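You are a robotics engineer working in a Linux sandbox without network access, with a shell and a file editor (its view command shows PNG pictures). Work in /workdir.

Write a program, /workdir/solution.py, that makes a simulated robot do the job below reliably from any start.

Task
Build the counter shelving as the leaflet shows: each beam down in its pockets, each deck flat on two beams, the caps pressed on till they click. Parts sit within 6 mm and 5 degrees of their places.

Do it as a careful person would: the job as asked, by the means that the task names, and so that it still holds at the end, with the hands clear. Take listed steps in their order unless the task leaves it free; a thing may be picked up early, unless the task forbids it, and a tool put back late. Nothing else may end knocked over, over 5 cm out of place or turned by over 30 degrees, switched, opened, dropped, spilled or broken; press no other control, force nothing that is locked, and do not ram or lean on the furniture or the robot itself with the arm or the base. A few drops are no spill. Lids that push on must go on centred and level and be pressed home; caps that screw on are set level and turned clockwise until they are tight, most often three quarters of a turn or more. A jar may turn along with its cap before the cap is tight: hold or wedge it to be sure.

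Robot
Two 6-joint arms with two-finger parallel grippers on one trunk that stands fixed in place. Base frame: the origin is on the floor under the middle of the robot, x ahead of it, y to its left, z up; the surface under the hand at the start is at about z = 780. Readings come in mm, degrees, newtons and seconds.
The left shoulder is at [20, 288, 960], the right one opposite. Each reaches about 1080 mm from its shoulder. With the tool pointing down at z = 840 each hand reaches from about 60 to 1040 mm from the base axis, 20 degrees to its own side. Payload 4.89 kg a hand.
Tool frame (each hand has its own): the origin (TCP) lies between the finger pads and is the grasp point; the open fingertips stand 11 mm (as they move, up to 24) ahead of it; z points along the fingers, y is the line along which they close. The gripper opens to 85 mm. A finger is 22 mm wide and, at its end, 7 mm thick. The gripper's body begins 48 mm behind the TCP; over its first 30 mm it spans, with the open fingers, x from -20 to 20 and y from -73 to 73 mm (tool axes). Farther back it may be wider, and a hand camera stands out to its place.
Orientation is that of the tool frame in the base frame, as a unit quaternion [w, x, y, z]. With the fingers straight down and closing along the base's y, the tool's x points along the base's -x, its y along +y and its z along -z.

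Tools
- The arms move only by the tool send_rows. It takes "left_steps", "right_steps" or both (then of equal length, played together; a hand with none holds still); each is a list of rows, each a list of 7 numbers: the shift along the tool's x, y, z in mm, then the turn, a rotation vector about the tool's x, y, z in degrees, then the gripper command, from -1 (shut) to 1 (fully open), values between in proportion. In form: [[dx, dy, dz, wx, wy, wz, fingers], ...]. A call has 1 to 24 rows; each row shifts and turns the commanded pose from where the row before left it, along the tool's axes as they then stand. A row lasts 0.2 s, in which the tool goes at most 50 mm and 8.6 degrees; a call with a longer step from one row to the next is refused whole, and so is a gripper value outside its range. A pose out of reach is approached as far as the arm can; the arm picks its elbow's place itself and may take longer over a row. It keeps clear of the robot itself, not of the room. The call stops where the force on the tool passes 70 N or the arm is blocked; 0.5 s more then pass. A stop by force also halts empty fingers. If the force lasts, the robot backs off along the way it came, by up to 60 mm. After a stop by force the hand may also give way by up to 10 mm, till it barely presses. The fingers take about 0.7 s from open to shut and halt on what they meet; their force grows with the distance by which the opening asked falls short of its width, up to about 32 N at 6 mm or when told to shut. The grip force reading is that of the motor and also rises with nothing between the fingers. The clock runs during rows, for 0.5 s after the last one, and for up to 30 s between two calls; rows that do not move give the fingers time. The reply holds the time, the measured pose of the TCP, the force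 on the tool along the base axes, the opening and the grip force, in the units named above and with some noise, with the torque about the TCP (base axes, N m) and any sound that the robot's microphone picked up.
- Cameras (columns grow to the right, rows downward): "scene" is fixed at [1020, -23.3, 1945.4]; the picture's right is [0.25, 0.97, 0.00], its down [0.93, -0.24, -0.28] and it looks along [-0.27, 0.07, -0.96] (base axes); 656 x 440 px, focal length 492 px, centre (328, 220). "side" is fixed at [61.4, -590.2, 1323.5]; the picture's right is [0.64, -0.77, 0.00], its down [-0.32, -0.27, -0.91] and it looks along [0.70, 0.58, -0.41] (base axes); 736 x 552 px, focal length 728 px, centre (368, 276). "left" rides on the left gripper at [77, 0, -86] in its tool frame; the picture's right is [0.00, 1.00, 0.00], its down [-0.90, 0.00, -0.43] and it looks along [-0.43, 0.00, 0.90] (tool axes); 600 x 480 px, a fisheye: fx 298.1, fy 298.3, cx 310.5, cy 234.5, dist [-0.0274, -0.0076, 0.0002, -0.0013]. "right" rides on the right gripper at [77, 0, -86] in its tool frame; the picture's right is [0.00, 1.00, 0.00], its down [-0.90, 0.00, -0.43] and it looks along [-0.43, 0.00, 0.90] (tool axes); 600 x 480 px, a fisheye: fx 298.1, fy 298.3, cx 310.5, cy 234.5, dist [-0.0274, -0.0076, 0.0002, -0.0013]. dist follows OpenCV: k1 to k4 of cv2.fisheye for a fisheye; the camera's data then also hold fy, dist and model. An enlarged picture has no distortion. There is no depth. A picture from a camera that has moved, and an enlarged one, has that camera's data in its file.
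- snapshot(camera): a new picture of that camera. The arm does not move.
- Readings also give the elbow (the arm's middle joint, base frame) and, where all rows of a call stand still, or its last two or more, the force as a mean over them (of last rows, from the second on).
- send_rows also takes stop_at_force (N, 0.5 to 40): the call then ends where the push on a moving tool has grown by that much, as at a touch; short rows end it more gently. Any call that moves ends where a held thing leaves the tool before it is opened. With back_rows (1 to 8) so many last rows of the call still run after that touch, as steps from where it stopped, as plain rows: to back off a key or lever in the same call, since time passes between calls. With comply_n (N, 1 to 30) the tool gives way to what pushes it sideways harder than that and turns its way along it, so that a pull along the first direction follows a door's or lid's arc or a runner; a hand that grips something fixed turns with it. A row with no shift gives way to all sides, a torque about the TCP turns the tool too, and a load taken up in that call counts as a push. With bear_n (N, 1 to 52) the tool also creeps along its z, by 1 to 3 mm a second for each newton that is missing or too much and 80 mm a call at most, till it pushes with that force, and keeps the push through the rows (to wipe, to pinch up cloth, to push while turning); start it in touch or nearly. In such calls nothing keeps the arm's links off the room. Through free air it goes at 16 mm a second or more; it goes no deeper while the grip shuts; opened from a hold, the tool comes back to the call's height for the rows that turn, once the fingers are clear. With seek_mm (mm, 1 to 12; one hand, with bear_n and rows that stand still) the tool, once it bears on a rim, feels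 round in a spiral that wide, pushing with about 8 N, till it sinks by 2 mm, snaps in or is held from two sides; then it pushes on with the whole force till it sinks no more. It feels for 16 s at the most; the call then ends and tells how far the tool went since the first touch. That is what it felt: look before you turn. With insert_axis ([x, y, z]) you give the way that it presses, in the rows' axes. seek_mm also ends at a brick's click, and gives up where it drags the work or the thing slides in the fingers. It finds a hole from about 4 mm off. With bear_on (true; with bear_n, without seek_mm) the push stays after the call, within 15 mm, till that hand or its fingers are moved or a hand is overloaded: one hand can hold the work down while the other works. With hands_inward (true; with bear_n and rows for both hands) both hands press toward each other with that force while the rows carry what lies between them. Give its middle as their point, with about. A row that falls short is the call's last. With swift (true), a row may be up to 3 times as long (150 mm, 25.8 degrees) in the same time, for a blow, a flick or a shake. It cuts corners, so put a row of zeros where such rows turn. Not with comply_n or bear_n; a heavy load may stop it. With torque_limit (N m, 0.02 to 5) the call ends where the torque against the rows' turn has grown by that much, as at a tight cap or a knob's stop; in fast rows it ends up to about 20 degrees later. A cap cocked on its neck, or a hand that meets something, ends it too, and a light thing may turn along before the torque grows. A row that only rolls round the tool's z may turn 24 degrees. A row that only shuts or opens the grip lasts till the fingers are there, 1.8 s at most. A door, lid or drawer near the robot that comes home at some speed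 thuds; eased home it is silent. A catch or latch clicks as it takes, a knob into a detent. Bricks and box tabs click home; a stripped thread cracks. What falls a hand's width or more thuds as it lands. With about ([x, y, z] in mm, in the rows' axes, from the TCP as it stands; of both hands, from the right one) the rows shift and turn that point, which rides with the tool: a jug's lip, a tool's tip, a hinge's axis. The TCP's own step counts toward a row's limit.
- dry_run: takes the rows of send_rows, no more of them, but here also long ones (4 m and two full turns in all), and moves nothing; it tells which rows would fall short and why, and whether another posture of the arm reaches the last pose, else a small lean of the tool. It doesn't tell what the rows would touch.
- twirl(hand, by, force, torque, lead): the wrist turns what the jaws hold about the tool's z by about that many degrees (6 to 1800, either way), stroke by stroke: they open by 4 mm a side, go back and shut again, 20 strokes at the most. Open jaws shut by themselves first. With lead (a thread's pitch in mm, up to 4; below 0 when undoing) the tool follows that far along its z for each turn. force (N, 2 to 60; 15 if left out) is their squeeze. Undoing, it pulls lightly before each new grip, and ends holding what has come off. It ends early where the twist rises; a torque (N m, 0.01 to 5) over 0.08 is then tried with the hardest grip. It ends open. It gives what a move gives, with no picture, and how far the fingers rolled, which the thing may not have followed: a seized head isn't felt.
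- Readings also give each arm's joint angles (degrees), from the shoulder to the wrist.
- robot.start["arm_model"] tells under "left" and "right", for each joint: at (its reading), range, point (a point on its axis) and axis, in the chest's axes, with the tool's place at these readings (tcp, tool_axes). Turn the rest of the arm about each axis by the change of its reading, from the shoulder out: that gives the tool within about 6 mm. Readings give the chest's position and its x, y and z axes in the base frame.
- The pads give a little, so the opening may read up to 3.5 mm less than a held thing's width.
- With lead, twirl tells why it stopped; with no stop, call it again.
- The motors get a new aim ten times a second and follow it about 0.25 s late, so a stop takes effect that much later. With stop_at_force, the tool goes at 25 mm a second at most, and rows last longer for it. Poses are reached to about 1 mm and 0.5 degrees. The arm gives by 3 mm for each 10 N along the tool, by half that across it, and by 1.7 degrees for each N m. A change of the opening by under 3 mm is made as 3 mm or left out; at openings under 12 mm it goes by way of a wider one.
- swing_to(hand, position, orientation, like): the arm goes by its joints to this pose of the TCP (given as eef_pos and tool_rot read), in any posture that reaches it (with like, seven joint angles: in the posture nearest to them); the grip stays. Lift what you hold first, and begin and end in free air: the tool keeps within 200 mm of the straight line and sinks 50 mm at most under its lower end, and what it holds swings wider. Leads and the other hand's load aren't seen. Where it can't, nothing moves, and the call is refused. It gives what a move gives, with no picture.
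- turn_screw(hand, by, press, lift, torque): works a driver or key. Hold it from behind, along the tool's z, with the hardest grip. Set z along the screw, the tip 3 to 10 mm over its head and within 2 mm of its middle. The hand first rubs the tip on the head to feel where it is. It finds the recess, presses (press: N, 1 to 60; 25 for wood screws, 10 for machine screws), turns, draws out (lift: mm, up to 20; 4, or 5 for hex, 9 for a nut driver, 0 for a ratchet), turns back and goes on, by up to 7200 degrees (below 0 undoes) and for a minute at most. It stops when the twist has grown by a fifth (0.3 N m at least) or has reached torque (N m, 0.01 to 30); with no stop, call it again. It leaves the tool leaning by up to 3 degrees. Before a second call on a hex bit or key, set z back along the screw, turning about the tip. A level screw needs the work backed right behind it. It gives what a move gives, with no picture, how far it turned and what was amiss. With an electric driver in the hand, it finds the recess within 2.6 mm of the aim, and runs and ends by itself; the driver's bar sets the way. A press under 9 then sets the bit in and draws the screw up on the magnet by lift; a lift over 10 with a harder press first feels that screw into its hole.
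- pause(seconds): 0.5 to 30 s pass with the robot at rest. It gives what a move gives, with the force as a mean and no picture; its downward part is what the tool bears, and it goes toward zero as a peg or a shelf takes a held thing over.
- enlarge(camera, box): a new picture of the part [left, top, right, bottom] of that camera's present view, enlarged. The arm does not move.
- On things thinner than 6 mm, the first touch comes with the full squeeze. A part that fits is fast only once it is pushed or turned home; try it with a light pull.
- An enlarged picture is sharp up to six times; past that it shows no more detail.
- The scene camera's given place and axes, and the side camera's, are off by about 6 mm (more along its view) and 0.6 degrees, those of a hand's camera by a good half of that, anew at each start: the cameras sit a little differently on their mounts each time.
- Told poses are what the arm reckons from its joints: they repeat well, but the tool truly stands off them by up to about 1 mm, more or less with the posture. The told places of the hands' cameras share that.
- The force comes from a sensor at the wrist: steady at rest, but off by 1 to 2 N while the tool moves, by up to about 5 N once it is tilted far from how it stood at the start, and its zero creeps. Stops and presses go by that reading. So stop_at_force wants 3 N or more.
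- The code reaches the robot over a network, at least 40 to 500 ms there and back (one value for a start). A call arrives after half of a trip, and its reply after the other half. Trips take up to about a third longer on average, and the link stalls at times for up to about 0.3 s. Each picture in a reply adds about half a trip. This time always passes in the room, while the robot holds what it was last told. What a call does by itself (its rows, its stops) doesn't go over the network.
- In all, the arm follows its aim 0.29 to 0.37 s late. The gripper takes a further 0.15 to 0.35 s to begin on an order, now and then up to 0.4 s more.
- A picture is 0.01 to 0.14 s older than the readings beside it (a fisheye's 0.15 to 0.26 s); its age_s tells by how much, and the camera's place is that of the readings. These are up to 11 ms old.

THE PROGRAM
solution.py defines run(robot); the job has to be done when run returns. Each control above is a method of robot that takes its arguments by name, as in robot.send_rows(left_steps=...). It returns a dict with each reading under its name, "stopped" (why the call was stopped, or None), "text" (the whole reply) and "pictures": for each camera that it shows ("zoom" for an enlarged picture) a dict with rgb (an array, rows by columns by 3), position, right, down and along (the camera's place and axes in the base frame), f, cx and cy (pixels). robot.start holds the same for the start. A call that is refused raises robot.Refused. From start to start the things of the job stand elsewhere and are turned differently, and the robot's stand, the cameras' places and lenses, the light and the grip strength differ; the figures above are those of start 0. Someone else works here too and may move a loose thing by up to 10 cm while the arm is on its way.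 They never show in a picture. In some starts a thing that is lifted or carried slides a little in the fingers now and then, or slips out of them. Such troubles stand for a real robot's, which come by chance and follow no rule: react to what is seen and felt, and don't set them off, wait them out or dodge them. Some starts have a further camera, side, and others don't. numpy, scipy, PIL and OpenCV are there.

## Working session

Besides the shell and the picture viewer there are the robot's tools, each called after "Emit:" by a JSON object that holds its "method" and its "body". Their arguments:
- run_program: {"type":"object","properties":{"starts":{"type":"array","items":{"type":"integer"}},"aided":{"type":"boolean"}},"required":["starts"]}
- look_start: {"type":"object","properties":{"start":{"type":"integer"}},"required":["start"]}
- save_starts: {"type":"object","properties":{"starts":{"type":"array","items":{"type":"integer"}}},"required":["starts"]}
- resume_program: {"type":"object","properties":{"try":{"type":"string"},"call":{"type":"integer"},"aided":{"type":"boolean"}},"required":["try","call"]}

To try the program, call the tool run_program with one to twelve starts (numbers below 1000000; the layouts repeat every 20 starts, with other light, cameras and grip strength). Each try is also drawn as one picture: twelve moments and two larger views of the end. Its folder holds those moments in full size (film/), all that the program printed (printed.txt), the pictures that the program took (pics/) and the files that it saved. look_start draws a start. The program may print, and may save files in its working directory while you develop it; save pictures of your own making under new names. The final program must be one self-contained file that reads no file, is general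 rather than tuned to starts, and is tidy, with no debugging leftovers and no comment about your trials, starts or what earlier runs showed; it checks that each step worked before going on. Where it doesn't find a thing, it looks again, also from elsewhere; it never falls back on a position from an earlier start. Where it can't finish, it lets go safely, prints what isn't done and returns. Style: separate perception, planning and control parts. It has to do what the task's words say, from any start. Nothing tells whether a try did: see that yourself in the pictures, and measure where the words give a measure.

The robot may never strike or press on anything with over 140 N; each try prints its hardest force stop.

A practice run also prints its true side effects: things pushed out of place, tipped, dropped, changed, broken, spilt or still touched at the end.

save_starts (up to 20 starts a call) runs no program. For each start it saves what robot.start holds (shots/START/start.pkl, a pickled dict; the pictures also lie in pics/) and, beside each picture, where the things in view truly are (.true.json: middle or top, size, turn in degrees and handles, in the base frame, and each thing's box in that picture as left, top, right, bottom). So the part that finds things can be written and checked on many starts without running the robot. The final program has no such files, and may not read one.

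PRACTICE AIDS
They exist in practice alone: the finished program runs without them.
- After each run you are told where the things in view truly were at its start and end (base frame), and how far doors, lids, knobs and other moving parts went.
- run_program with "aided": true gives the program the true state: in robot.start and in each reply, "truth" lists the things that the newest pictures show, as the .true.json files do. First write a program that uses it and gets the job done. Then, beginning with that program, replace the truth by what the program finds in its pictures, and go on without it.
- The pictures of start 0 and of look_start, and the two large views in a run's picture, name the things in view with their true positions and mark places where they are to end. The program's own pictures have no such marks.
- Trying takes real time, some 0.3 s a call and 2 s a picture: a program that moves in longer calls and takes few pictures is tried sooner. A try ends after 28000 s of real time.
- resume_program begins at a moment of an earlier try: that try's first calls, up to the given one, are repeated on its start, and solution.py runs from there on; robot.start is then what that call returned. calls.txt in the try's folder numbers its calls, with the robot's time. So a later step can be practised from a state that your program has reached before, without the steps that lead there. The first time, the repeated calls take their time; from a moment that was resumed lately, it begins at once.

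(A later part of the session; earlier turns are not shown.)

```bash
cd /workdir; cat src/h_plans.py
```

```text
# ---------------------------------------------------------------- planning: the scene and the places of the parts

TABLE = Shape("table", [block((BENCH_EDGE, 900), (-1300, 1300), (-400, -MAT_THICKNESS))])
TRUNK = Shape("trunk", [block((-200, 150), (-600, 600), (0, 830))])
ACROSS = rot(Z, 90)
LONGEST_LEVER = 70.0
COUNTS = {POST: 4, BEAM: 6, DECK: 3, CAP: 4}


class Scene:
    """What is known of the bench: the fixtures, the loose parts and the parts already built in."""

    def __init__(self, tray, stand, base):
        self.tray, self.stand, self.base = tray, stand, base
        self.table = Thing(TABLE, pose((*tray.at[:2], TABLE_Z + MAT_THICKNESS), tray.T[:3, :3]))
        self.loose, self.built, self.clutter = [], {}, None
        self.failures, self.unclicked, self.drag_side = [], [], 0

    def things(self, *without):
        every = [self.tray, self.stand, self.base, *self.loose, *self.built.values()]
        return [thing for thing in every if thing and not any(thing is other for other in without)]

    def solids(self, *without):
        return Solids([self.table, Thing(TRUNK, np.eye(4)), *self.things(*without)], self.clutter)

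    def open_slots(self, *shapes):
        """The empty slots of the leaflet's first unfinished step, or of the first that takes one of these shapes."""
        steps = ([slot for slot in step if slot not in self.built and slot.shape in (shapes or COUNTS)] for step in leaflet())
        return next(filter(None, steps), [])

    def missing(self, shape):
        return COUNTS[shape] - sum(thing.shape is shape for thing in self.things())

    def failure_cost(self, T):
        """Grows with each time that the hand has failed near this pose."""
        return sum(25 for distance, angle in (gap(T, F) for F in self.failures) if distance < 18 and angle < 22)

    def level_under(self, points):
        """Height of the mat or the table under points, or None if they aren't all well within one of them."""
        around = padded(points, 6) * (1, 1, 0) + (TABLE_Z + 4) * Z
        on_mat = Solids.distances(Thing(MATS, self.table.T).planes(), around).min(1) <= 0
        if apply(inv(self.table.T), around)[:, 0].min() < BENCH_EDGE + 20 or on_mat.any() != on_mat.all():
            return None
        return TABLE_Z + MAT_THICKNESS * on_mat.all()

    def floats(self, part, *without):
        """Whether nothing that is known would bear a part in this pose."""
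        return self.solids(*without).clearance(part.spheres() - (0, 0, 4, 0), 1) > -0.5

    def shelving(self):
        return [self.base, *self.built.values()]

    def move_shelving(self, T):
        change = T @ inv(self.base.T)
        for thing in self.shelving():
            thing.T = change @ thing.T

    def posts_of(self, slot):
        """The standing posts that carry what goes into a slot, by their own slots."""
        return {other: post for other, post in self.built.items() if other.shape is POST and slot.shape is not POST
                and slot.i in (0, other.i) and slot.j in (0, other.j)}

    def seat(self, slot):
        """The pose of a slot, with the lean that its posts have."""
        local, posts = slot.local, self.posts_of(slot)
        if posts:
            up = (slot.local[2, 3] - POST_LENGTH / 2) * Z
            leans = np.array([apply(inv(self.base.T) @ post.T, up) - apply(other.local, up) for other, post in posts.items()])
            skew = 0.0 if slot.j else -np.mean(leans[:, 0] * [other.j for other in posts]) / SOCKET_Y
            local = pose(local[:3, 3] + leans.mean(0), rot(Z, math.degrees(skew)) @ local[:3, :3])
        return self.base.T @ local


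class Slot:
    """The place of one part in the shelving. i tells front (-1) or rear (1), j right (-1) or left (1)."""

    def __init__(self, shape, i=0, j=0, level=0):
        self.shape, self.i, self.j, self.level = shape, i, j, level
        floor = POCKET_FLOOR + level * LEVEL_PITCH
        height = {POST: POST_LENGTH / 2, BEAM: floor + BEAM_HEIGHT / 2, DECK: floor + BEAM_HEIGHT,
                  CAP: POST_LENGTH + CAP_ROOF - CAP_HEIGHT / 2}[shape]
        self.local = pose((i * SOCKET_X, j * SOCKET_Y, height), ACROSS)

    def __eq__(self, other):
        return str(self) == str(other)

    def __hash__(self):
        return hash(str(self))

    def __str__(self):
        words = [("front", "", "rear")[self.i + 1], ("right", "", "left")[self.j + 1], self.shape.kind]
        return " ".join(word for word in words if word) + (f" of level {self.level + 1}" if self.shape in (BEAM, DECK) else "")

    def routes(self):
        """Ways in, as shifts from the seat in the base plate's axes: from free air, over a hover, to the seat."""
        top = POST_LENGTH + 35 - self.local[2, 3]
        if self.shape is POST:
            return [[75 * Z, 41 * Z, 0 * Z]]
        if self.shape is DECK:
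            return [[top * Z, 16 * Z, 0 * Z]]
        if self.shape is CAP:
            return [[65 * Z, 24 * Z, 0 * Z]]
        inward, over = -self.i * X, 26 * Z
        return [[36 * inward + max(top, 50) * Z, 36 * inward + over, 15 * inward + over, over, 0 * Z],
                [-70 * inward + over, -15 * inward + over, over, 0 * Z]]


def leaflet():
    """The steps in the leaflet's order; the slots of one step may be filled in any order."""
    corners = [(1, 1), (1, -1), (-1, 1), (-1, -1)]
    steps = [[Slot(POST, i, j) for i, j in corners]]
    for level in range(3):
        steps += [[Slot(BEAM, i, 0, level) for i in (1, -1)], [Slot(DECK, 0, 0, level)]]
    return steps + [[Slot(CAP, i, j) for i, j in corners]]


# ---------------------------------------------------------------- planning: grasps

class Grasp:
    """A tool pose in a part's frame. A skew grasp turns the part as the fingers shut, to end as held."""

    def __init__(self, T, width, cost, spot, held=None, opening=None):
        self.T, self.width, self.cost, self.spot = T, width, cost, spot
        self.held = inv(T) if held is None else held
        self.opening = opening or width + 16

    def firm(self, part):
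        """Whether the fingers can hold the part against its weight without letting it swing."""
        return part.shape is not POST or np.linalg.norm(part.T[:2, :3] @ self.spot) < LONGEST_LEVER

    def skewed(self, axis, degrees):
        about = pose(self.spot) @ pose(rotation=rot(axis, degrees)) @ pose(-self.spot)
        opening = self.opening + 24 * math.tan(math.radians(abs(degrees)))
        return Grasp(about @ self.T, self.width, self.cost + 10 + abs(degrees), self.spot, self.held, opening)


def held_grasp(arm):
    """The grasp that a hand has on its load, as last seen."""
    return Grasp(inv(arm.load.T), round(arm.width + 1), 0.0, None)


def pinches(closing, width, approaches, spots, bites, tilts, cost=0.0):
    """Grasps whose pads reach a bite (mm) beyond a spot, for each tilt in the plane of the pads."""
    for approach, spot, bite, tilt, roll in itertools.product(approaches, spots, bites, tilts, (1, -1)):
        z = rot(closing, tilt) @ approach
        tip = spot + (bite - 11 * abs(math.sin(math.radians(tilt)))) * approach
        yield Grasp(pose(tip - fingertip(width) * z, axes_zy(z, roll * closing)), width,
                    cost + 0.6 * (max(bites) - bite) + 0.15 * min(np.linalg.norm(spot), 80) + 0.03 * abs(tilt), spot)


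def both(*values):
    return sorted({sign * value for value in values for sign in (1, -1)})


@functools.lru_cache(None)
def grasps_of(shape):
    if shape is POST:
        spots, tilts = [z * Z for z in (-116, -100, -84, -28, -19, -10, 47, 56, 65, 117)], both(0, 15, 30, 42, 54)
        grasps = [*pinches(X, 20, (Y, -Y), spots, (5, 10), tilts),
                  *pinches(Y, 14, (X, -X), spots + [z * Z for z in (-55, 0, 20, 95)], (3, 9), tilts),
                  *pinches(Y, 14, [-Z], [125 * Z], [30], both(0, 15, 30, 45))]
    elif shape is BEAM:
        spots = [x * X for x in both(0, 12, 24, 45, 70)]
        grasps = [*pinches(Y, 8, [-Z], spots, (1, 7), both(0, 12, 24, 40)),
                  *pinches(Y, 8, [Z], spots, (1, 7), both(0, 24)),
                  *pinches(Z, 22, (Y, -Y), spots, (2.5, 7), both(0, 12, 24), 10)]
    elif shape is DECK:
        grasps = [*pinches(X, 5, [-Z], [(0, y, 17) for y in both(0, 12, 24)], [9], both(0, 10, 20, 32, 45))]
    else:
        tilts = both(0, 15, 30, 45)
        grasps = [*pinches(Y, 20, (Z, -Z), [0 * Z], [5], tilts), *pinches(Y, 20, (X, -X), [0 * Z], (3, 9), tilts),
                  *pinches(X, 26, (Z, -Z), [0 * Z], [5], tilts, 2), *pinches(X, 26, (Y, -Y), [0 * Z], [6], tilts, 2),
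                  *pinches(Z, 18, (X, -X, Y, -Y), [0 * Z], [6], tilts, 8)]
    own = Solids([Thing(shape, np.eye(4))])
    return [g for g in grasps if own.clearance(moved(g.T, hand_spheres(g.width + 4))) > 1.2]


@functools.lru_cache(None)
def skew_grasps_of(shape):
    if shape is not POST:
        return []
    skews = [g.skewed(axis, degrees) for g in grasps_of(shape) for degrees in both(15) if abs(g.spot[2]) < LONGEST_LEVER
             for axis in (Z, np.cross(Z, g.T[:3, 1]))]
    own = Solids([Thing(shape, np.eye(4))])
    return [g for g in skews if own.clearance(moved(g.T, hand_spheres(round(g.opening)))) > 2.5]


SIGHTS = {POST: [(0, 0, -132)], BEAM: [(s * 98, 0, -14) for s in (-1, 1)],
          DECK: [(s * 84, t * 40, -8) for s in (-1, 1) for t in (-1, 1)], CAP: [(0, 0, -22)]}


@functools.lru_cache(None)
def sight_cost(shape, grasp):
    """Nothing if the hand's camera sees where the held part meets its seat."""
    points = apply(grasp.held, SIGHTS[shape])
    local = apply(inv(CAMERA_MOUNT), points)
    off = np.degrees(np.arctan2(np.linalg.norm(local[:, :2] * (0.8, 1), axis=1), local[:, 2]))
    off[Solids([Thing(hand_shape(grasp.width), np.eye(4))]).hide(CAMERA_MOUNT[:3, 3], points)] = 90
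    return float(np.clip(2 * (off.min() - 36), 0, 20))


class Pick:
    """A way to take a part: the arm, the grasp, the fingers' opening, and the tool's ways to it and out with it."""

    def __init__(self, arm, part, grasp, opening, cost):
        self.arm, self.part, self.grasp, self.opening, self.cost = arm, part, grasp, opening, cost
        self.back = self.lifts = None

    @property
    def T(self):
        return self.part.T @ self.grasp.T


class Placing:
    """A way to put a held part down: the part's poses along the route, and the slot if it has one."""

    def __init__(self, poses, cost, slot=None):
        self.poses, self.cost, self.slot = poses, cost, slot


def comfort_cost(q, kinematics):
    """Grows as a posture nears a joint's end, the stretched elbow or the wrist's dead point."""
    margin = np.minimum(q - kinematics.LOW, kinematics.HIGH - q)
    margin[4] = min(margin[4], q[4] - 14)
    return float(np.maximum(12 - margin, 0).sum())


def room_cost(room):
    return 1.5 * max(7 - room, 0) + 4 * max(2.5 - room, 0) if room > 0.5 else math.inf


RESTING = {POST: [(rot(X, s * 90), 7.0) for s in (1, -1)] + [(rot(Y, s * 90), 22.0) for s in (1, -1)],
           BEAM: [(np.eye(3), 11.0)] + [(rot(X, s * 90), 4.0) for s in (1, -1)], DECK: [(np.eye(3), DECK_CLEAT)],
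           CAP: [(np.eye(3), 9.0)] + [(rot(axis, s * 90), height) for axis, height in ((X, 10.0), (Y, 13.0)) for s in (1, -1)]}


class Planner:
    """Chooses grasps and routes for one part among the other things of the scene."""

    def __init__(self, scene, part, arms):
        self.scene, self.part, self.arms, self.slots = scene, part, arms, scene.open_slots(part.shape)
        self.solids, self.fixed = scene.solids(part), scene.solids(part, *scene.loose)
        self.near = Solids([t for t in scene.things(part) if t is not scene.tray] + [Thing(FITTINGS, scene.tray.T)], scene.clutter)
        self.floor = Solids([scene.table, Thing(MATS, scene.tray.T)])
        self.insertions = {}

    def supposing(self, T):
        """The same planner, were the part to lie at another pose."""
        other = copy.copy(self)
        other.part = Thing(self.part.shape, T)
        return other

    def space(self, arm, opening, load=None):
        return Space(arm.kinematics, self.solids, arm.parked_other, opening, load)

    def hand_room(self, T, opening):
        """The hand's clearance, where a finger's width over the table is as good as plenty."""
        hand = moved(T, hand_spheres(round(opening)))
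        low = self.floor.clearance(hand, 10)
        return min(self.near.clearance(hand, 10), 10 if low > 1 else low - 1)

    def reachable(self, grasps):
        """Yields a pick for each grasp that an arm can reach and shut."""
        for grasp in grasps:
            T = self.part.T @ grasp.T
            if T[2, 2] > 0.1 or T[2, 3] - 100 * T[2, 2] < TABLE_Z + 40 or not grasp.firm(self.part):
                continue
            postures = [(arm, arm.kinematics.posture(T)) for arm in self.arms]
            postures = [(arm, q) for arm, q in postures if q is not None]
            shut = self.hand_room(T, grasp.width) if postures else -1
            if shut > 0.5:
                cost, opening = min((room_cost(min(shut, self.hand_room(T, grasp.opening - less))) + 1.5 * less, grasp.opening - less)
                                    for less in (0, 8))
                cost += grasp.cost + 8 * max(0.6 + T[2, 2], 0) + self.scene.failure_cost(T)
                yield from (Pick(arm, self.part, grasp, opening, cost + comfort_cost(q, arm.kinematics)) for arm, q in postures if cost < 1e3)

    def picks(self, grasps):
        return sorted(self.reachable(grasps), key=lambda pick: pick.cost)

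    def complete(self, pick):
        """Finds the way to the grasp and the way out with the part. Tells whether there are such."""
        if pick.lifts is None:
            space, T = self.space(pick.arm, pick.opening), pick.T
            within = np.eye(3) - np.outer(T[:3, 1], T[:3, 1])
            ways = [unit(within @ side - T[:3, 2]) for side in (0 * Z, Z, 0.6 * T[:3, 0], -0.6 * T[:3, 0])]
            backs = (far * way for far in (70, 35) for way in ways)
            pick.back = next((back for back in backs if self.passable(space, [T, shifted(T, back)], pick.opening, 0.5)), None)
            pick.lifts = [] if pick.back is None else self.way_out(pick, self.solids)
            if pick.back is not None and not pick.lifts:
                pick.lifts, pick.cost = self.way_out(pick, self.fixed), pick.cost + 40
        return bool(pick.lifts)

    def passable(self, space, poses, opening, need):
        """Whether the arm can follow straight lines through tool poses with that much room for the hand."""
        for A, B in zip(poses, poses[1:]):
            postures = space.line(A, B, 12.0)
            if postures is None or min(space.arm_room(q) for q in postures[::3] + postures[-1:]) < 3:
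                return False
            if any(self.hand_room(blend(A, B, t), opening) < need for t in np.linspace(0, 1, len(postures))):
                return False
        return True

    def way_out(self, pick, obstacles):
        """Tool poses that bring the part from where it lies, past the obstacles, into free air."""
        T, grasp = pick.T, pick.grasp
        load = Thing(self.part.shape, grasp.held)
        space, body = self.space(pick.arm, grasp.width, load), moved(T, load.spheres())
        need, clutter = min(obstacles.clearance(body), 0) - 1.0, self.scene.clutter
        berth = np.minimum(clutter.gaps(body), 12) - 4
        if need < -9:
            return []

        @functools.lru_cache(None)
        def clear(a, b):
            shifts = np.linspace((*a, 0), (*b, 0), 2 + int(math.dist(a, b) / 8))[:0:-1]
            return all(obstacles.clearance(body + shift, 5) > need and (clutter.gaps(body + shift) > berth).all() for shift in shifts)

        home = unit((pick.arm.shoulder - T[:3, 3]) * (1, 1, 0))
        along = (T @ grasp.held)[:3, :3] @ LENGTHS.get(self.part.shape, X)
        along = along * np.sign(along @ (T[:3, 3] - (T @ grasp.held)[:3, 3] - 100 * T[:3, 2]))
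        routes = [[60 * Z], [15 * Z, 60 * Z + 25 * home], [10 * Z, 50 * Z + 60 * home]]
        for far in (30, 70, 120, 180, 250):
            for way in (along, home, -Y, Y, unit(home - Y), unit(home + Y)):
                routes += [[up * Z, up * Z + far * way, 60 * Z + far * way + 20 * home] for up in (4, 18, 45)]
        for route in routes:
            poses, corners = [shifted(T, shift) for shift in route], [(0, 0, 0), *map(tuple, route)]
            if all(map(clear, corners, corners[1:])) and space.load_room(poses[-1], 10) > 8 \
                    and self.passable(space, [T, *poses], grasp.width, 0.3):
                pick.cost += 0.04 * np.linalg.norm(route[-1])
                return poses
        return []

    def placing(self, arm, grasp, poses, cost, slot=None):
        """The placing through these poses of the part, if hand and arm have room for it; else None."""
        tools, opening = [P @ inv(grasp.held) for P in poses], grasp.width + 12
        space = self.space(arm, opening)
        q = space.posture(tools[-1])
        room = -1 if q is None else self.hand_room(tools[-1], opening)
        if room < 1 or not self.passable(space, tools, grasp.width, 2.0 if slot else 0.5):
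            return None
        if not self.passable(space, [tools[-1], tools[-1] @ pose(-30 * Z)], opening, 1):
            return None
        return Placing(poses, cost + room_cost(room) + comfort_cost(q, arm.kinematics) + self.scene.failure_cost(tools[-1]), slot)

    def insertion(self, arm, grasp):
        """The best way to build the part in with this grasp, or None."""
        if (arm, grasp) not in self.insertions:
            found = []
            for rank, slot in enumerate(self.slots):
                seat = self.scene.seat(slot)
                for symmetry, route in itertools.product(slot.shape.symmetries, slot.routes()):
                    poses = [shifted(seat, self.scene.base.T[:3, :3] @ shift) @ symmetry for shift in route]
                    found.append(self.placing(arm, grasp, poses, 7 * rank + sight_cost(slot.shape, grasp), slot))
            self.insertions[arm, grasp] = min(filter(None, found), key=lambda placing: placing.cost, default=None)
        return self.insertions[arm, grasp]

    def direct(self, grasps, limit=np.inf):
        """The best pick whose grasp also builds the part in, with the cost of both, or None."""
        best = None
        for pick in self.picks(grasps):
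            if pick.cost + sight_cost(self.part.shape, pick.grasp) < limit:
                placing = self.insertion(pick.arm, pick.grasp)
                if placing and pick.cost + placing.cost < limit and self.complete(pick) and pick.cost + placing.cost < limit:
                    best, limit = pick, pick.cost + placing.cost
        return best and (limit, best)

    def free_places(self):
        """The poses in which the part can rest elsewhere: first those with much room around, the nearest first."""
        shape, shelving, found = self.part.shape, Solids(self.scene.shelving()), []
        middle = self.scene.tray.at[1]
        for spot in sheet((560, 940), (middle - 700, middle + 700), 45):
            if self.near.clearance(np.array([[*spot[:2], TABLE_Z + 16, 6.0]])) < 8:
                continue
            for (R, height), yaw in itertools.product(RESTING[shape], range(0, 360, 30)):
                T = pose(spot + height * Z, rot(Z, yaw) @ R)
                level = self.scene.level_under(apply(T, shape.solids[0]))
                if level:
                    body = moved(shifted(T, level * Z), shape.spheres[::3])
                    room = min(self.near.clearance(body, 26), shelving.clearance(body, 78) / 3)
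                    if room > 9:
                        found.append((np.linalg.norm((spot - self.part.at)[:2]) - 25 * room + 15 * height, shifted(T, level * Z)))
        return [T for _, T in sorted(found, key=lambda place: place[0])]

    def put_downs(self, arm, grasp, drop=0.0):
        """Yields ways to lay the part down with this grasp."""
        placings = (self.placing(arm, grasp, [shifted(T, 45 * Z), shifted(T, drop * Z)], 0.0) for T in self.free_places)
        return (placing for placing in placings if placing and placing.cost < 15)

    def staging(self, arm, grasp):
        """The put-down after which the part is best taken again to be built in, or None."""
        best, lowest = None, np.inf
        for count, placing in enumerate(itertools.islice(self.put_downs(arm, grasp), 0, 200, 5)):
            plan = self.supposing(placing.poses[-1]).direct(grasps_of(self.part.shape), min(lowest, 70))
            cost = plan[0] if plan else 100 - 20 * placing.poses[-1][2, 2]
            if cost < lowest:
                best, lowest = placing, cost
            if lowest < 25 + 2 * count:
                break
        return best or next(self.put_downs(arm, grasp, 6.0), None)

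    def removal(self, grasps):
        """The best pick after which the part can be laid down elsewhere, with its cost, or None."""
        picks = (pick for pick in self.picks(grasps)[:50] if any(self.put_downs(pick.arm, pick.grasp)) and self.complete(pick))
        return min(((pick.cost, pick) for pick in itertools.islice(picks, 5)), key=lambda option: option[0], default=None)
```

```bash
cd /workdir; cat src/n_handle.py src/p_job.py
```

```text
# ---------------------------------------------------------------- control: handling parts

ENTRY = {POST: SOCKET_DEPTH, BEAM: POCKET_HEIGHT, DECK: DECK_CLEAT, CAP: CAP_HEIGHT - CAP_ROOF}
DRAG_PRESS, GIVE = 8.0, 0.5


class Handler:
    """Takes parts, draws them nearer, lays them down and builds them in."""

    def __init__(self, rig, lookout):
        self.rig, self.lookout = rig, lookout

    @property
    def scene(self):
        return self.lookout.scene

    def travel(self, arm, T, opening=None):
        solids = self.scene.solids()
        arm.other.park(solids)
        if opening is not None:
            arm.back_off(solids)
            arm.set_opening(opening)
        q = arm.kinematics.posture(T)
        if q is None or not arm.go(q, solids):
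            raise Trouble(f"the {arm.side} arm has no way there")

    @contextlib.contextmanager
    def attempt(self, arm, T):
        """Notes a failure at the tool pose T, and then backs the hand out the way it came."""
        try:
            yield
        except Trouble:
            self.scene.failures.append(T)
            arm.retrace()
            raise

    def take(self, pick):
        arm, part, planned = pick.arm, pick.part, pick.T
        with self.attempt(arm, planned):
            self.travel(arm, shifted(planned, pick.back), pick.opening)
        self.lookout.glance(part, arm)
        T = pick.T
        with self.attempt(arm, T):
            arm.reach(shifted(T, 28 * unit(pick.back)), 14.0)
            stopped = arm.reach(T, 5.0, stop_at_force=6)
            log("approach", stopped, inv(T) @ arm.T, arm.force)
            if stopped and gap(arm.T, T)[0] > 3:
                raise Trouble(f"the fingers met something on the way to a {part.shape.kind}")
            self.lift(pick, [shifted(P, T[:3, 3] - planned[:3, 3]) for P in pick.lifts])
        self.lookout.find_load(arm, self.lookout.pictures_of(arm, padded(arm.held().spheres()[:, :3], 25)))

    def lift(self, pick, poses):
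        """Shuts the fingers on a part and draws it out; puts it back if it doesn't come."""
        arm, part, grasp, mark = pick.arm, pick.part, pick.grasp, len(pick.arm.trail)
        try:
            arm.set_opening(0)
            log("shut", arm.width, grasp.width, arm.force, arm.reading("gripper_force"))
            if not -4.0 < arm.width - grasp.width < 5.0:
                raise Trouble(f"the fingers didn't shut on a {part.shape.kind}")
            self.scene.loose.remove(part)
            arm.load, arm.grip = Thing(part.shape, grasp.held), arm.width
            for P in poses:
                arm.creep(P, 12.0)
            log("lifted", arm.width, arm.force)
            if not -4.0 < arm.width - grasp.width < 1.5:
                raise Trouble(f"a {part.shape.kind} lies askew in the fingers")
        except Lost:
            raise
        except Trouble:
            arm.retrace(mark)
            if arm.load:
                self.scene.loose.append(part)
            arm.load = None
            arm.set_opening(pick.opening)
            raise

    def release(self, arm):
        arm.load = None
        arm.set_opening(arm.width + 14)
        arm.straight(arm.aim @ pose(-30 * Z), 5.0, 1, stop_at_force=8)
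        arm.trail = []

    def put_down(self, arm, placing):
        above, down = (P @ inv(arm.load.T) for P in placing.poses)
        with self.attempt(arm, down):
            self.travel(arm, above)
            self.lookout.find_load(arm, self.lookout.pictures_of(arm, padded(arm.held().spheres()[:, :3], 25)))
            down = placing.poses[-1] @ inv(arm.load.T)
            arm.creep(shifted(down, 35 * Z))
            stopped = arm.reach(shifted(down, -10 * Z), 4.0, stop_at_force=5)
            log("put down", stopped, arm.T[2, 3] - down[2, 3])
            if arm.T[2, 3] - down[2, 3] > 15:
                raise Trouble(f"something lies where a {arm.load.shape.kind} was to go")
        self.scene.loose.append(arm.held())
        self.release(arm)

    def drag(self, drag):
        """Moves a part along with the shut fingertips. Returns the pose that it should then have."""
        arm, part, planned = drag.arm, drag.part, drag.part.T
        with self.attempt(arm, drag.tools[0]):
            self.travel(arm, shifted(drag.tools[0], 12 * Z), 0)
        self.lookout.glance(part, arm)
        tools = [shifted(T, (part.at - planned[:3, 3]) * (1, 1, 0)) for T in drag.tools]
        with self.attempt(arm, drag.tools[0]):
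            arm.creep(shifted(tools[0], 10 * Z))
            done = self.draw(arm, tools) if drag.pressed else self.push(arm, tools)
        arm.straight(shifted(arm.T, 12 * Z - 6 * (not drag.pressed) * unit(tools[-1][:3, 3] - tools[0][:3, 3])), 5.0, 1, stop_at_force=8)
        self.scene.failures.append(drag.tools[0])
        self.scene.drag_side = drag.side
        return blend(planned, drag.end, done)

    def draw(self, arm, tools):
        """Presses on a part from above and keeps that press along the tool poses. Returns the share of the way that it held."""
        arm.rest()
        unloaded = arm.force
        stopped = arm.reach(shifted(tools[0], -12 * Z), 2.0, 1, stop_at_force=3)
        log("touch", bool(stopped), arm.T[:3, 3] - tools[0][:3, 3], arm.force - unloaded)
        if not stopped:
            raise Trouble("the fingertips didn't meet the part that they were to draw")
        arm.straight(shifted(arm.aim, -DRAG_PRESS * GIVE * Z), 2.0, 2)
        level = arm.T[2, 3]
        for done, (A, B) in enumerate(zip(tools, tools[1:])):
            push = arm.force - unloaded
            log("  drag", done, arm.T[:3, 3] - tools[0][:3, 3], push)
            rise = np.clip(0.7 * GIVE * (push[2] - DRAG_PRESS), -3, 3)
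            if np.linalg.norm(push[:2]) > 12 or arm.T[2, 3] < level - 7 \
                    or arm.straight(shifted(arm.aim, B[:3, 3] - A[:3, 3] + rise * Z), 5.0, 2, stop_at_force=14):
                return max(done - 1, 0) / (len(tools) - 1)
        return 1.0

    def push(self, arm, tools):
        """Sets the fingertips down beside a part and pushes it along. Returns the share of the way that it went."""
        if arm.reach(tools[0], 2.0, 1, stop_at_force=4):
            if arm.T[2, 3] > tools[0][2, 3] + 3:
                raise Trouble("the fingertips met something beside the part that they were to push")
            arm.straight(shifted(arm.T, 2 * Z), 2.0, 1)
        way = (tools[-1][:3, 3] - tools[0][:3, 3]) * (1, 1, 0)
        stopped = arm.straight(shifted(arm.aim, way), 5.0, 2, stop_at_force=8)
        log("push", bool(stopped), arm.T[:3, 3] - tools[0][:3, 3], way, arm.force)
        return float(np.clip((arm.T[:3, 3] - tools[0][:3, 3]) @ way / (way @ way), 0, 1))

    def look_at_work(self, arm, watched, close):
        """Pictures of the shelving and the held part, by the working hand and by the one that watches."""
        whole, spots = [thing.corners() for thing in self.scene.shelving()], []
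        if arm.load:
            held = arm.held()
            whole.append(padded(held.spheres()[::4, :3], 15))
            spots = [padded(spot, 22) for spot in apply(held.T, SIGHTS[held.shape]) if close and arm.sees(spot)]
        return (self.lookout.pictures_of(arm, np.vstack(whole), *spots[:1]),
                self.lookout.pictures_of(arm.other, np.vstack(whole)) if watched else [])

    def locate(self, arm, slot, watched, close):
        """Finds the shelving and the held part anew."""
        views, side_views = self.look_at_work(arm, watched, close)
        self.lookout.find_shelving(views, side_views, [arm.held()])
        if not self.lookout.find_load(arm, views + side_views):
            raise Trouble(f"the {slot} isn't where the fingers took it")

    def align(self, arm, slot, offsets, grip, watched, close):
        """Brings the held part to the first of the poses, given from its seat, that were planned for this grip."""
        for _ in range(3):
            self.locate(arm, slot, watched, close)
            poses = [self.scene.seat(slot) @ offset for offset in offsets]
            slid = np.greater(gap(inv(grip), inv(arm.load.T)), (2.5, 1.5)).any()
            if slid and not Planner(self.scene, arm.held(), [arm]).placing(arm, held_grasp(arm), poses, 0.0, slot):
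                raise Trouble(f"the {slot} has slid too far in the fingers")
            distance, angle = gap(arm.held().T, poses[0])
            log("align", poses[0][:3, 3] - arm.held().at, angle, slid)
            arm.creep(poses[0] @ inv(arm.load.T), 5.0, 4.0)
            if distance < 2.5 and angle < 1.5:
                return

    def descend(self, arm, slot, offset, watched):
        """Lowers the held part onto its seat, with more force only once it has entered. Tells whether it got there."""
        def height():
            return arm.held().at[2] - (self.scene.seat(slot) @ offset)[2, 3]

        margin = 4 if slot.shape is CAP else 2.5
        for force in (6, 12, 20):
            stopped = arm.reach(shifted(self.scene.seat(slot) @ offset, -7 * Z) @ inv(arm.load.T), 3.0, 1, stop_at_force=force)
            log("descend", force, bool(stopped), arm.held().at - (self.scene.seat(slot) @ offset)[:3, 3], arm.force, arm.reading("wrist_torque"))
            if abs(height()) > margin and force < 20:
                self.locate(arm, slot, watched, False)
                log("  then", height())
            if not stopped or height() < margin or height() > ENTRY[slot.shape] - 4:
                break
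        if not stopped:
            arm.straight(arm.T, 5.0, 1)
        return -4 < height() < margin

    def press(self, arm, most):
        """Presses straight down, harder step by step, till a click is heard. Tells whether there was one."""
        start, heard = arm.aim, len(self.rig.sounds)
        for depth in np.arange(2.5, 40, 2.5):
            stopped = arm.straight(shifted(start, -depth * Z), 2.5, 2)
            log("  press", depth, arm.T[2, 3] - start[2, 3], arm.force, self.rig.sounds[heard:])
            if stopped or self.clicked(heard) or arm.force[2] > most or arm.T[2, 3] < start[2, 3] - 12:
                break
        arm.straight(arm.T, 5.0, 2)
        return self.clicked(heard)

    def clicked(self, since):
        return any("snap" in sound or "click" in sound for sound in self.rig.sounds[since:])

    def insert(self, arm, placing):
        slot, heard, grip = placing.slot, len(self.rig.sounds), arm.load.T
        offsets = [inv(self.scene.seat(slot)) @ P for P in placing.poses]
        tools = [P @ inv(arm.load.T) for P in placing.poses]
        with self.attempt(arm, tools[-1]):
            self.travel(arm, tools[0])
            points = np.vstack([apply(placing.poses[k], WATCHED[slot.shape]) for k in (0, -2, -1)])
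            watched = self.lookout.watch(arm, [tools[-1] @ pose(-45 * Z), *tools], points)
            log("watched", watched, (arm.other.T @ CAMERA_MOUNT)[:3, 3] - placing.poses[-1][:3, 3])
            self.align(arm, slot, offsets, grip, watched, False)
            for k in range(1, len(offsets) - 1):
                arm.creep(self.scene.seat(slot) @ offsets[k] @ inv(arm.load.T), 5.0)
                self.align(arm, slot, offsets[k:], grip, watched, True)
            for retries in (2, 1, 0):
                mark = len(arm.trail)
                if self.descend(arm, slot, offsets[-1], watched):
                    break
                if not retries:
                    raise Trouble(f"the {slot} doesn't go in")
                arm.retrace(mark)
                self.align(arm, slot, offsets[-2:], grip, watched, True)
        if slot.shape is CAP and not self.clicked(heard):
            self.press(arm, 36)
        self.release(arm)
        views, side_views = self.look_at_work(arm, watched, False)
        self.lookout.find_shelving(views, side_views, [Thing(slot.shape, self.scene.seat(slot) @ offsets[-1])])
        seat = self.scene.seat(slot) @ offsets[-1]
        if not self.lookout.seated(slot, seat, views + side_views):
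            raise Trouble(f"the {slot} isn't in its place")
        self.scene.built[slot], self.scene.drag_side = Thing(slot.shape, seat), 0
        if slot.shape is CAP and not self.clicked(heard):
            self.scene.unclicked.append(slot)

    def press_home(self, slot):
        """Presses a cap that sits on its post with the shut fingertips. Tells whether it clicked."""
        top = apply(self.scene.built[slot].T, CAP_HEIGHT / 2 * Z)
        arm, T = fingertip_press(self.scene, self.lookout.free_arms, top)
        with self.attempt(arm, T):
            self.travel(arm, shifted(T, 25 * Z), 0)
            self.lookout.find_shelving(self.look_at_work(arm, False, False)[0])
            T = shifted(T, apply(self.scene.built[slot].T, CAP_HEIGHT / 2 * Z) - top)
            arm.creep(shifted(T, 12 * Z))
            if not arm.reach(shifted(T, -8 * Z), 3.0, 1, stop_at_force=5):
                raise Trouble(f"the fingertips didn't meet the {slot}")
            clicked = self.press(arm, 56)
        arm.straight(shifted(arm.aim, 30 * Z), 10.0, 1)
        return clicked


# ---------------------------------------------------------------- the job

MOST_MOVES, MOST_SEARCHES = 30, 3


class Job:
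    """Works through the leaflet. Each move is chosen from the scene as it then is, so that a failed one is made good."""

    def __init__(self, rig):
        self.rig, self.arms = rig, list(rig.arms.values())
        self.lookout = Lookout(rig)
        self.handler = Handler(rig, self.lookout)
        self.inspected, self.insertions, self.searches = [], 0, 0

    @property
    def scene(self):
        return self.lookout.scene

    def build(self):
        """Makes moves till the shelving is done, or till they no longer lead anywhere."""
        moves, built = 0, 0
        while moves < MOST_MOVES and self.searches <= MOST_SEARCHES and self.undone():
            try:
                self.move()
            except Trouble as trouble:
                log("TROUBLE", trouble)
                self.inspected = []
            moves += 1
            if self.scene and len(self.scene.built) > built:
                moves, built, self.searches = 0, len(self.scene.built), 0
            checkpoint(self)

    def undone(self):
        slots = [slot for step in leaflet() for slot in step]
        return [slot for slot in slots if not self.scene or slot not in self.scene.built or slot in self.scene.unclicked]

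    def move(self):
        if not self.scene:
            self.searches += 1
            return self.lookout.survey()
        if not self.scene.open_slots():
            return self.finish_cap(self.scene.unclicked[0])
        arm = next((arm for arm in self.arms if arm.load), None)
        try:
            return self.deliver(arm) if arm else self.fetch(self.scene.open_slots()[0].shape)
        except Lost as lost:
            log("LOST", lost.place)
            self.lookout.search_near(lost.place)
            raise

    def fetch(self, shape):
        """Takes a part of this shape, or does what brings one nearer to being taken."""
        parts = [part for part in self.scene.loose if part.shape is shape]
        move = next_move(self.scene, self.arms, parts) or next_move(self.scene, self.arms, in_the_way(self.scene, parts))
        if move and move.part not in self.inspected:
            if not self.lookout.inspect(move.part, move.arm):
                return
            self.inspected.append(move.part)
            again = next_move(self.scene, self.arms, [move.part])
            if type(again) is not type(move) or again.cost > move.cost + 15:
                return
            move = again
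        if not move:
            return self.look_again(shape, parts)
        self.inspected, self.insertions = [], 0
        log("MOVE", type(move).__name__, move.part.shape.kind, move.part.T, move.arm.side, move.cost, *([move.grasp.T] if isinstance(move, Pick) else [move.end, move.pressed, move.tools[0][:3, 3]]))
        if isinstance(move, Pick):
            return self.handler.take(move)
        before, move.part.T = move.part.T, self.handler.drag(move)
        if self.lookout.inspect(move.part, move.arm, before):
            self.inspected.append(move.part)

    def look_again(self, shape, parts):
        """Where no move is in sight: looks closely at the parts that are known, then for those that aren't."""
        part = next((part for part in parts if part not in self.inspected), None)
        if part:
            self.inspected.append(part)
            self.lookout.inspect(part, min(self.arms, key=lambda arm: np.linalg.norm(arm.shoulder - part.at)))
        else:
            self.searches += 1
            self.scene.failures.clear()
            self.lookout.search(shape)

    def deliver(self, arm):
        """Builds the held part in if that is due and the grasp allows it, and else lays it down."""
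        planner, grasp = Planner(self.scene, arm.held(), self.arms), held_grasp(arm)
        due = self.scene.open_slots()[0].shape is arm.load.shape and self.insertions < 2
        placing = due and planner.insertion(arm, grasp)
        if placing:
            self.insertions += 1
            log("INSERT", placing.slot, placing.cost)
            return self.handler.insert(arm, placing)
        placing = planner.staging(arm, grasp)
        if not placing:
            raise Trouble(f"there is no place to lay a {arm.load.shape.kind} down")
        log("STAGE", placing.poses[-1])
        return self.handler.put_down(arm, placing)

    def finish_cap(self, slot):
        self.searches += 1
        if self.handler.press_home(slot):
            self.scene.unclicked.remove(slot)
            self.searches = 0

    def wind_up(self):
        """Lays down what is still held, and takes both hands clear."""
        for arm in self.arms:
            with contextlib.suppress(Trouble):
                if arm.load:
                    self.insertions = math.inf
                    self.deliver(arm)
            with contextlib.suppress(Trouble):
                arm.park(self.lookout.solids())


def run(robot):
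    job = Job(Rig(robot))
    job.build()
    job.wind_up()
    undone = job.undone()
    print("Not done: " + ", ".join(map(str, undone)) if undone else "The shelving is built.")
```

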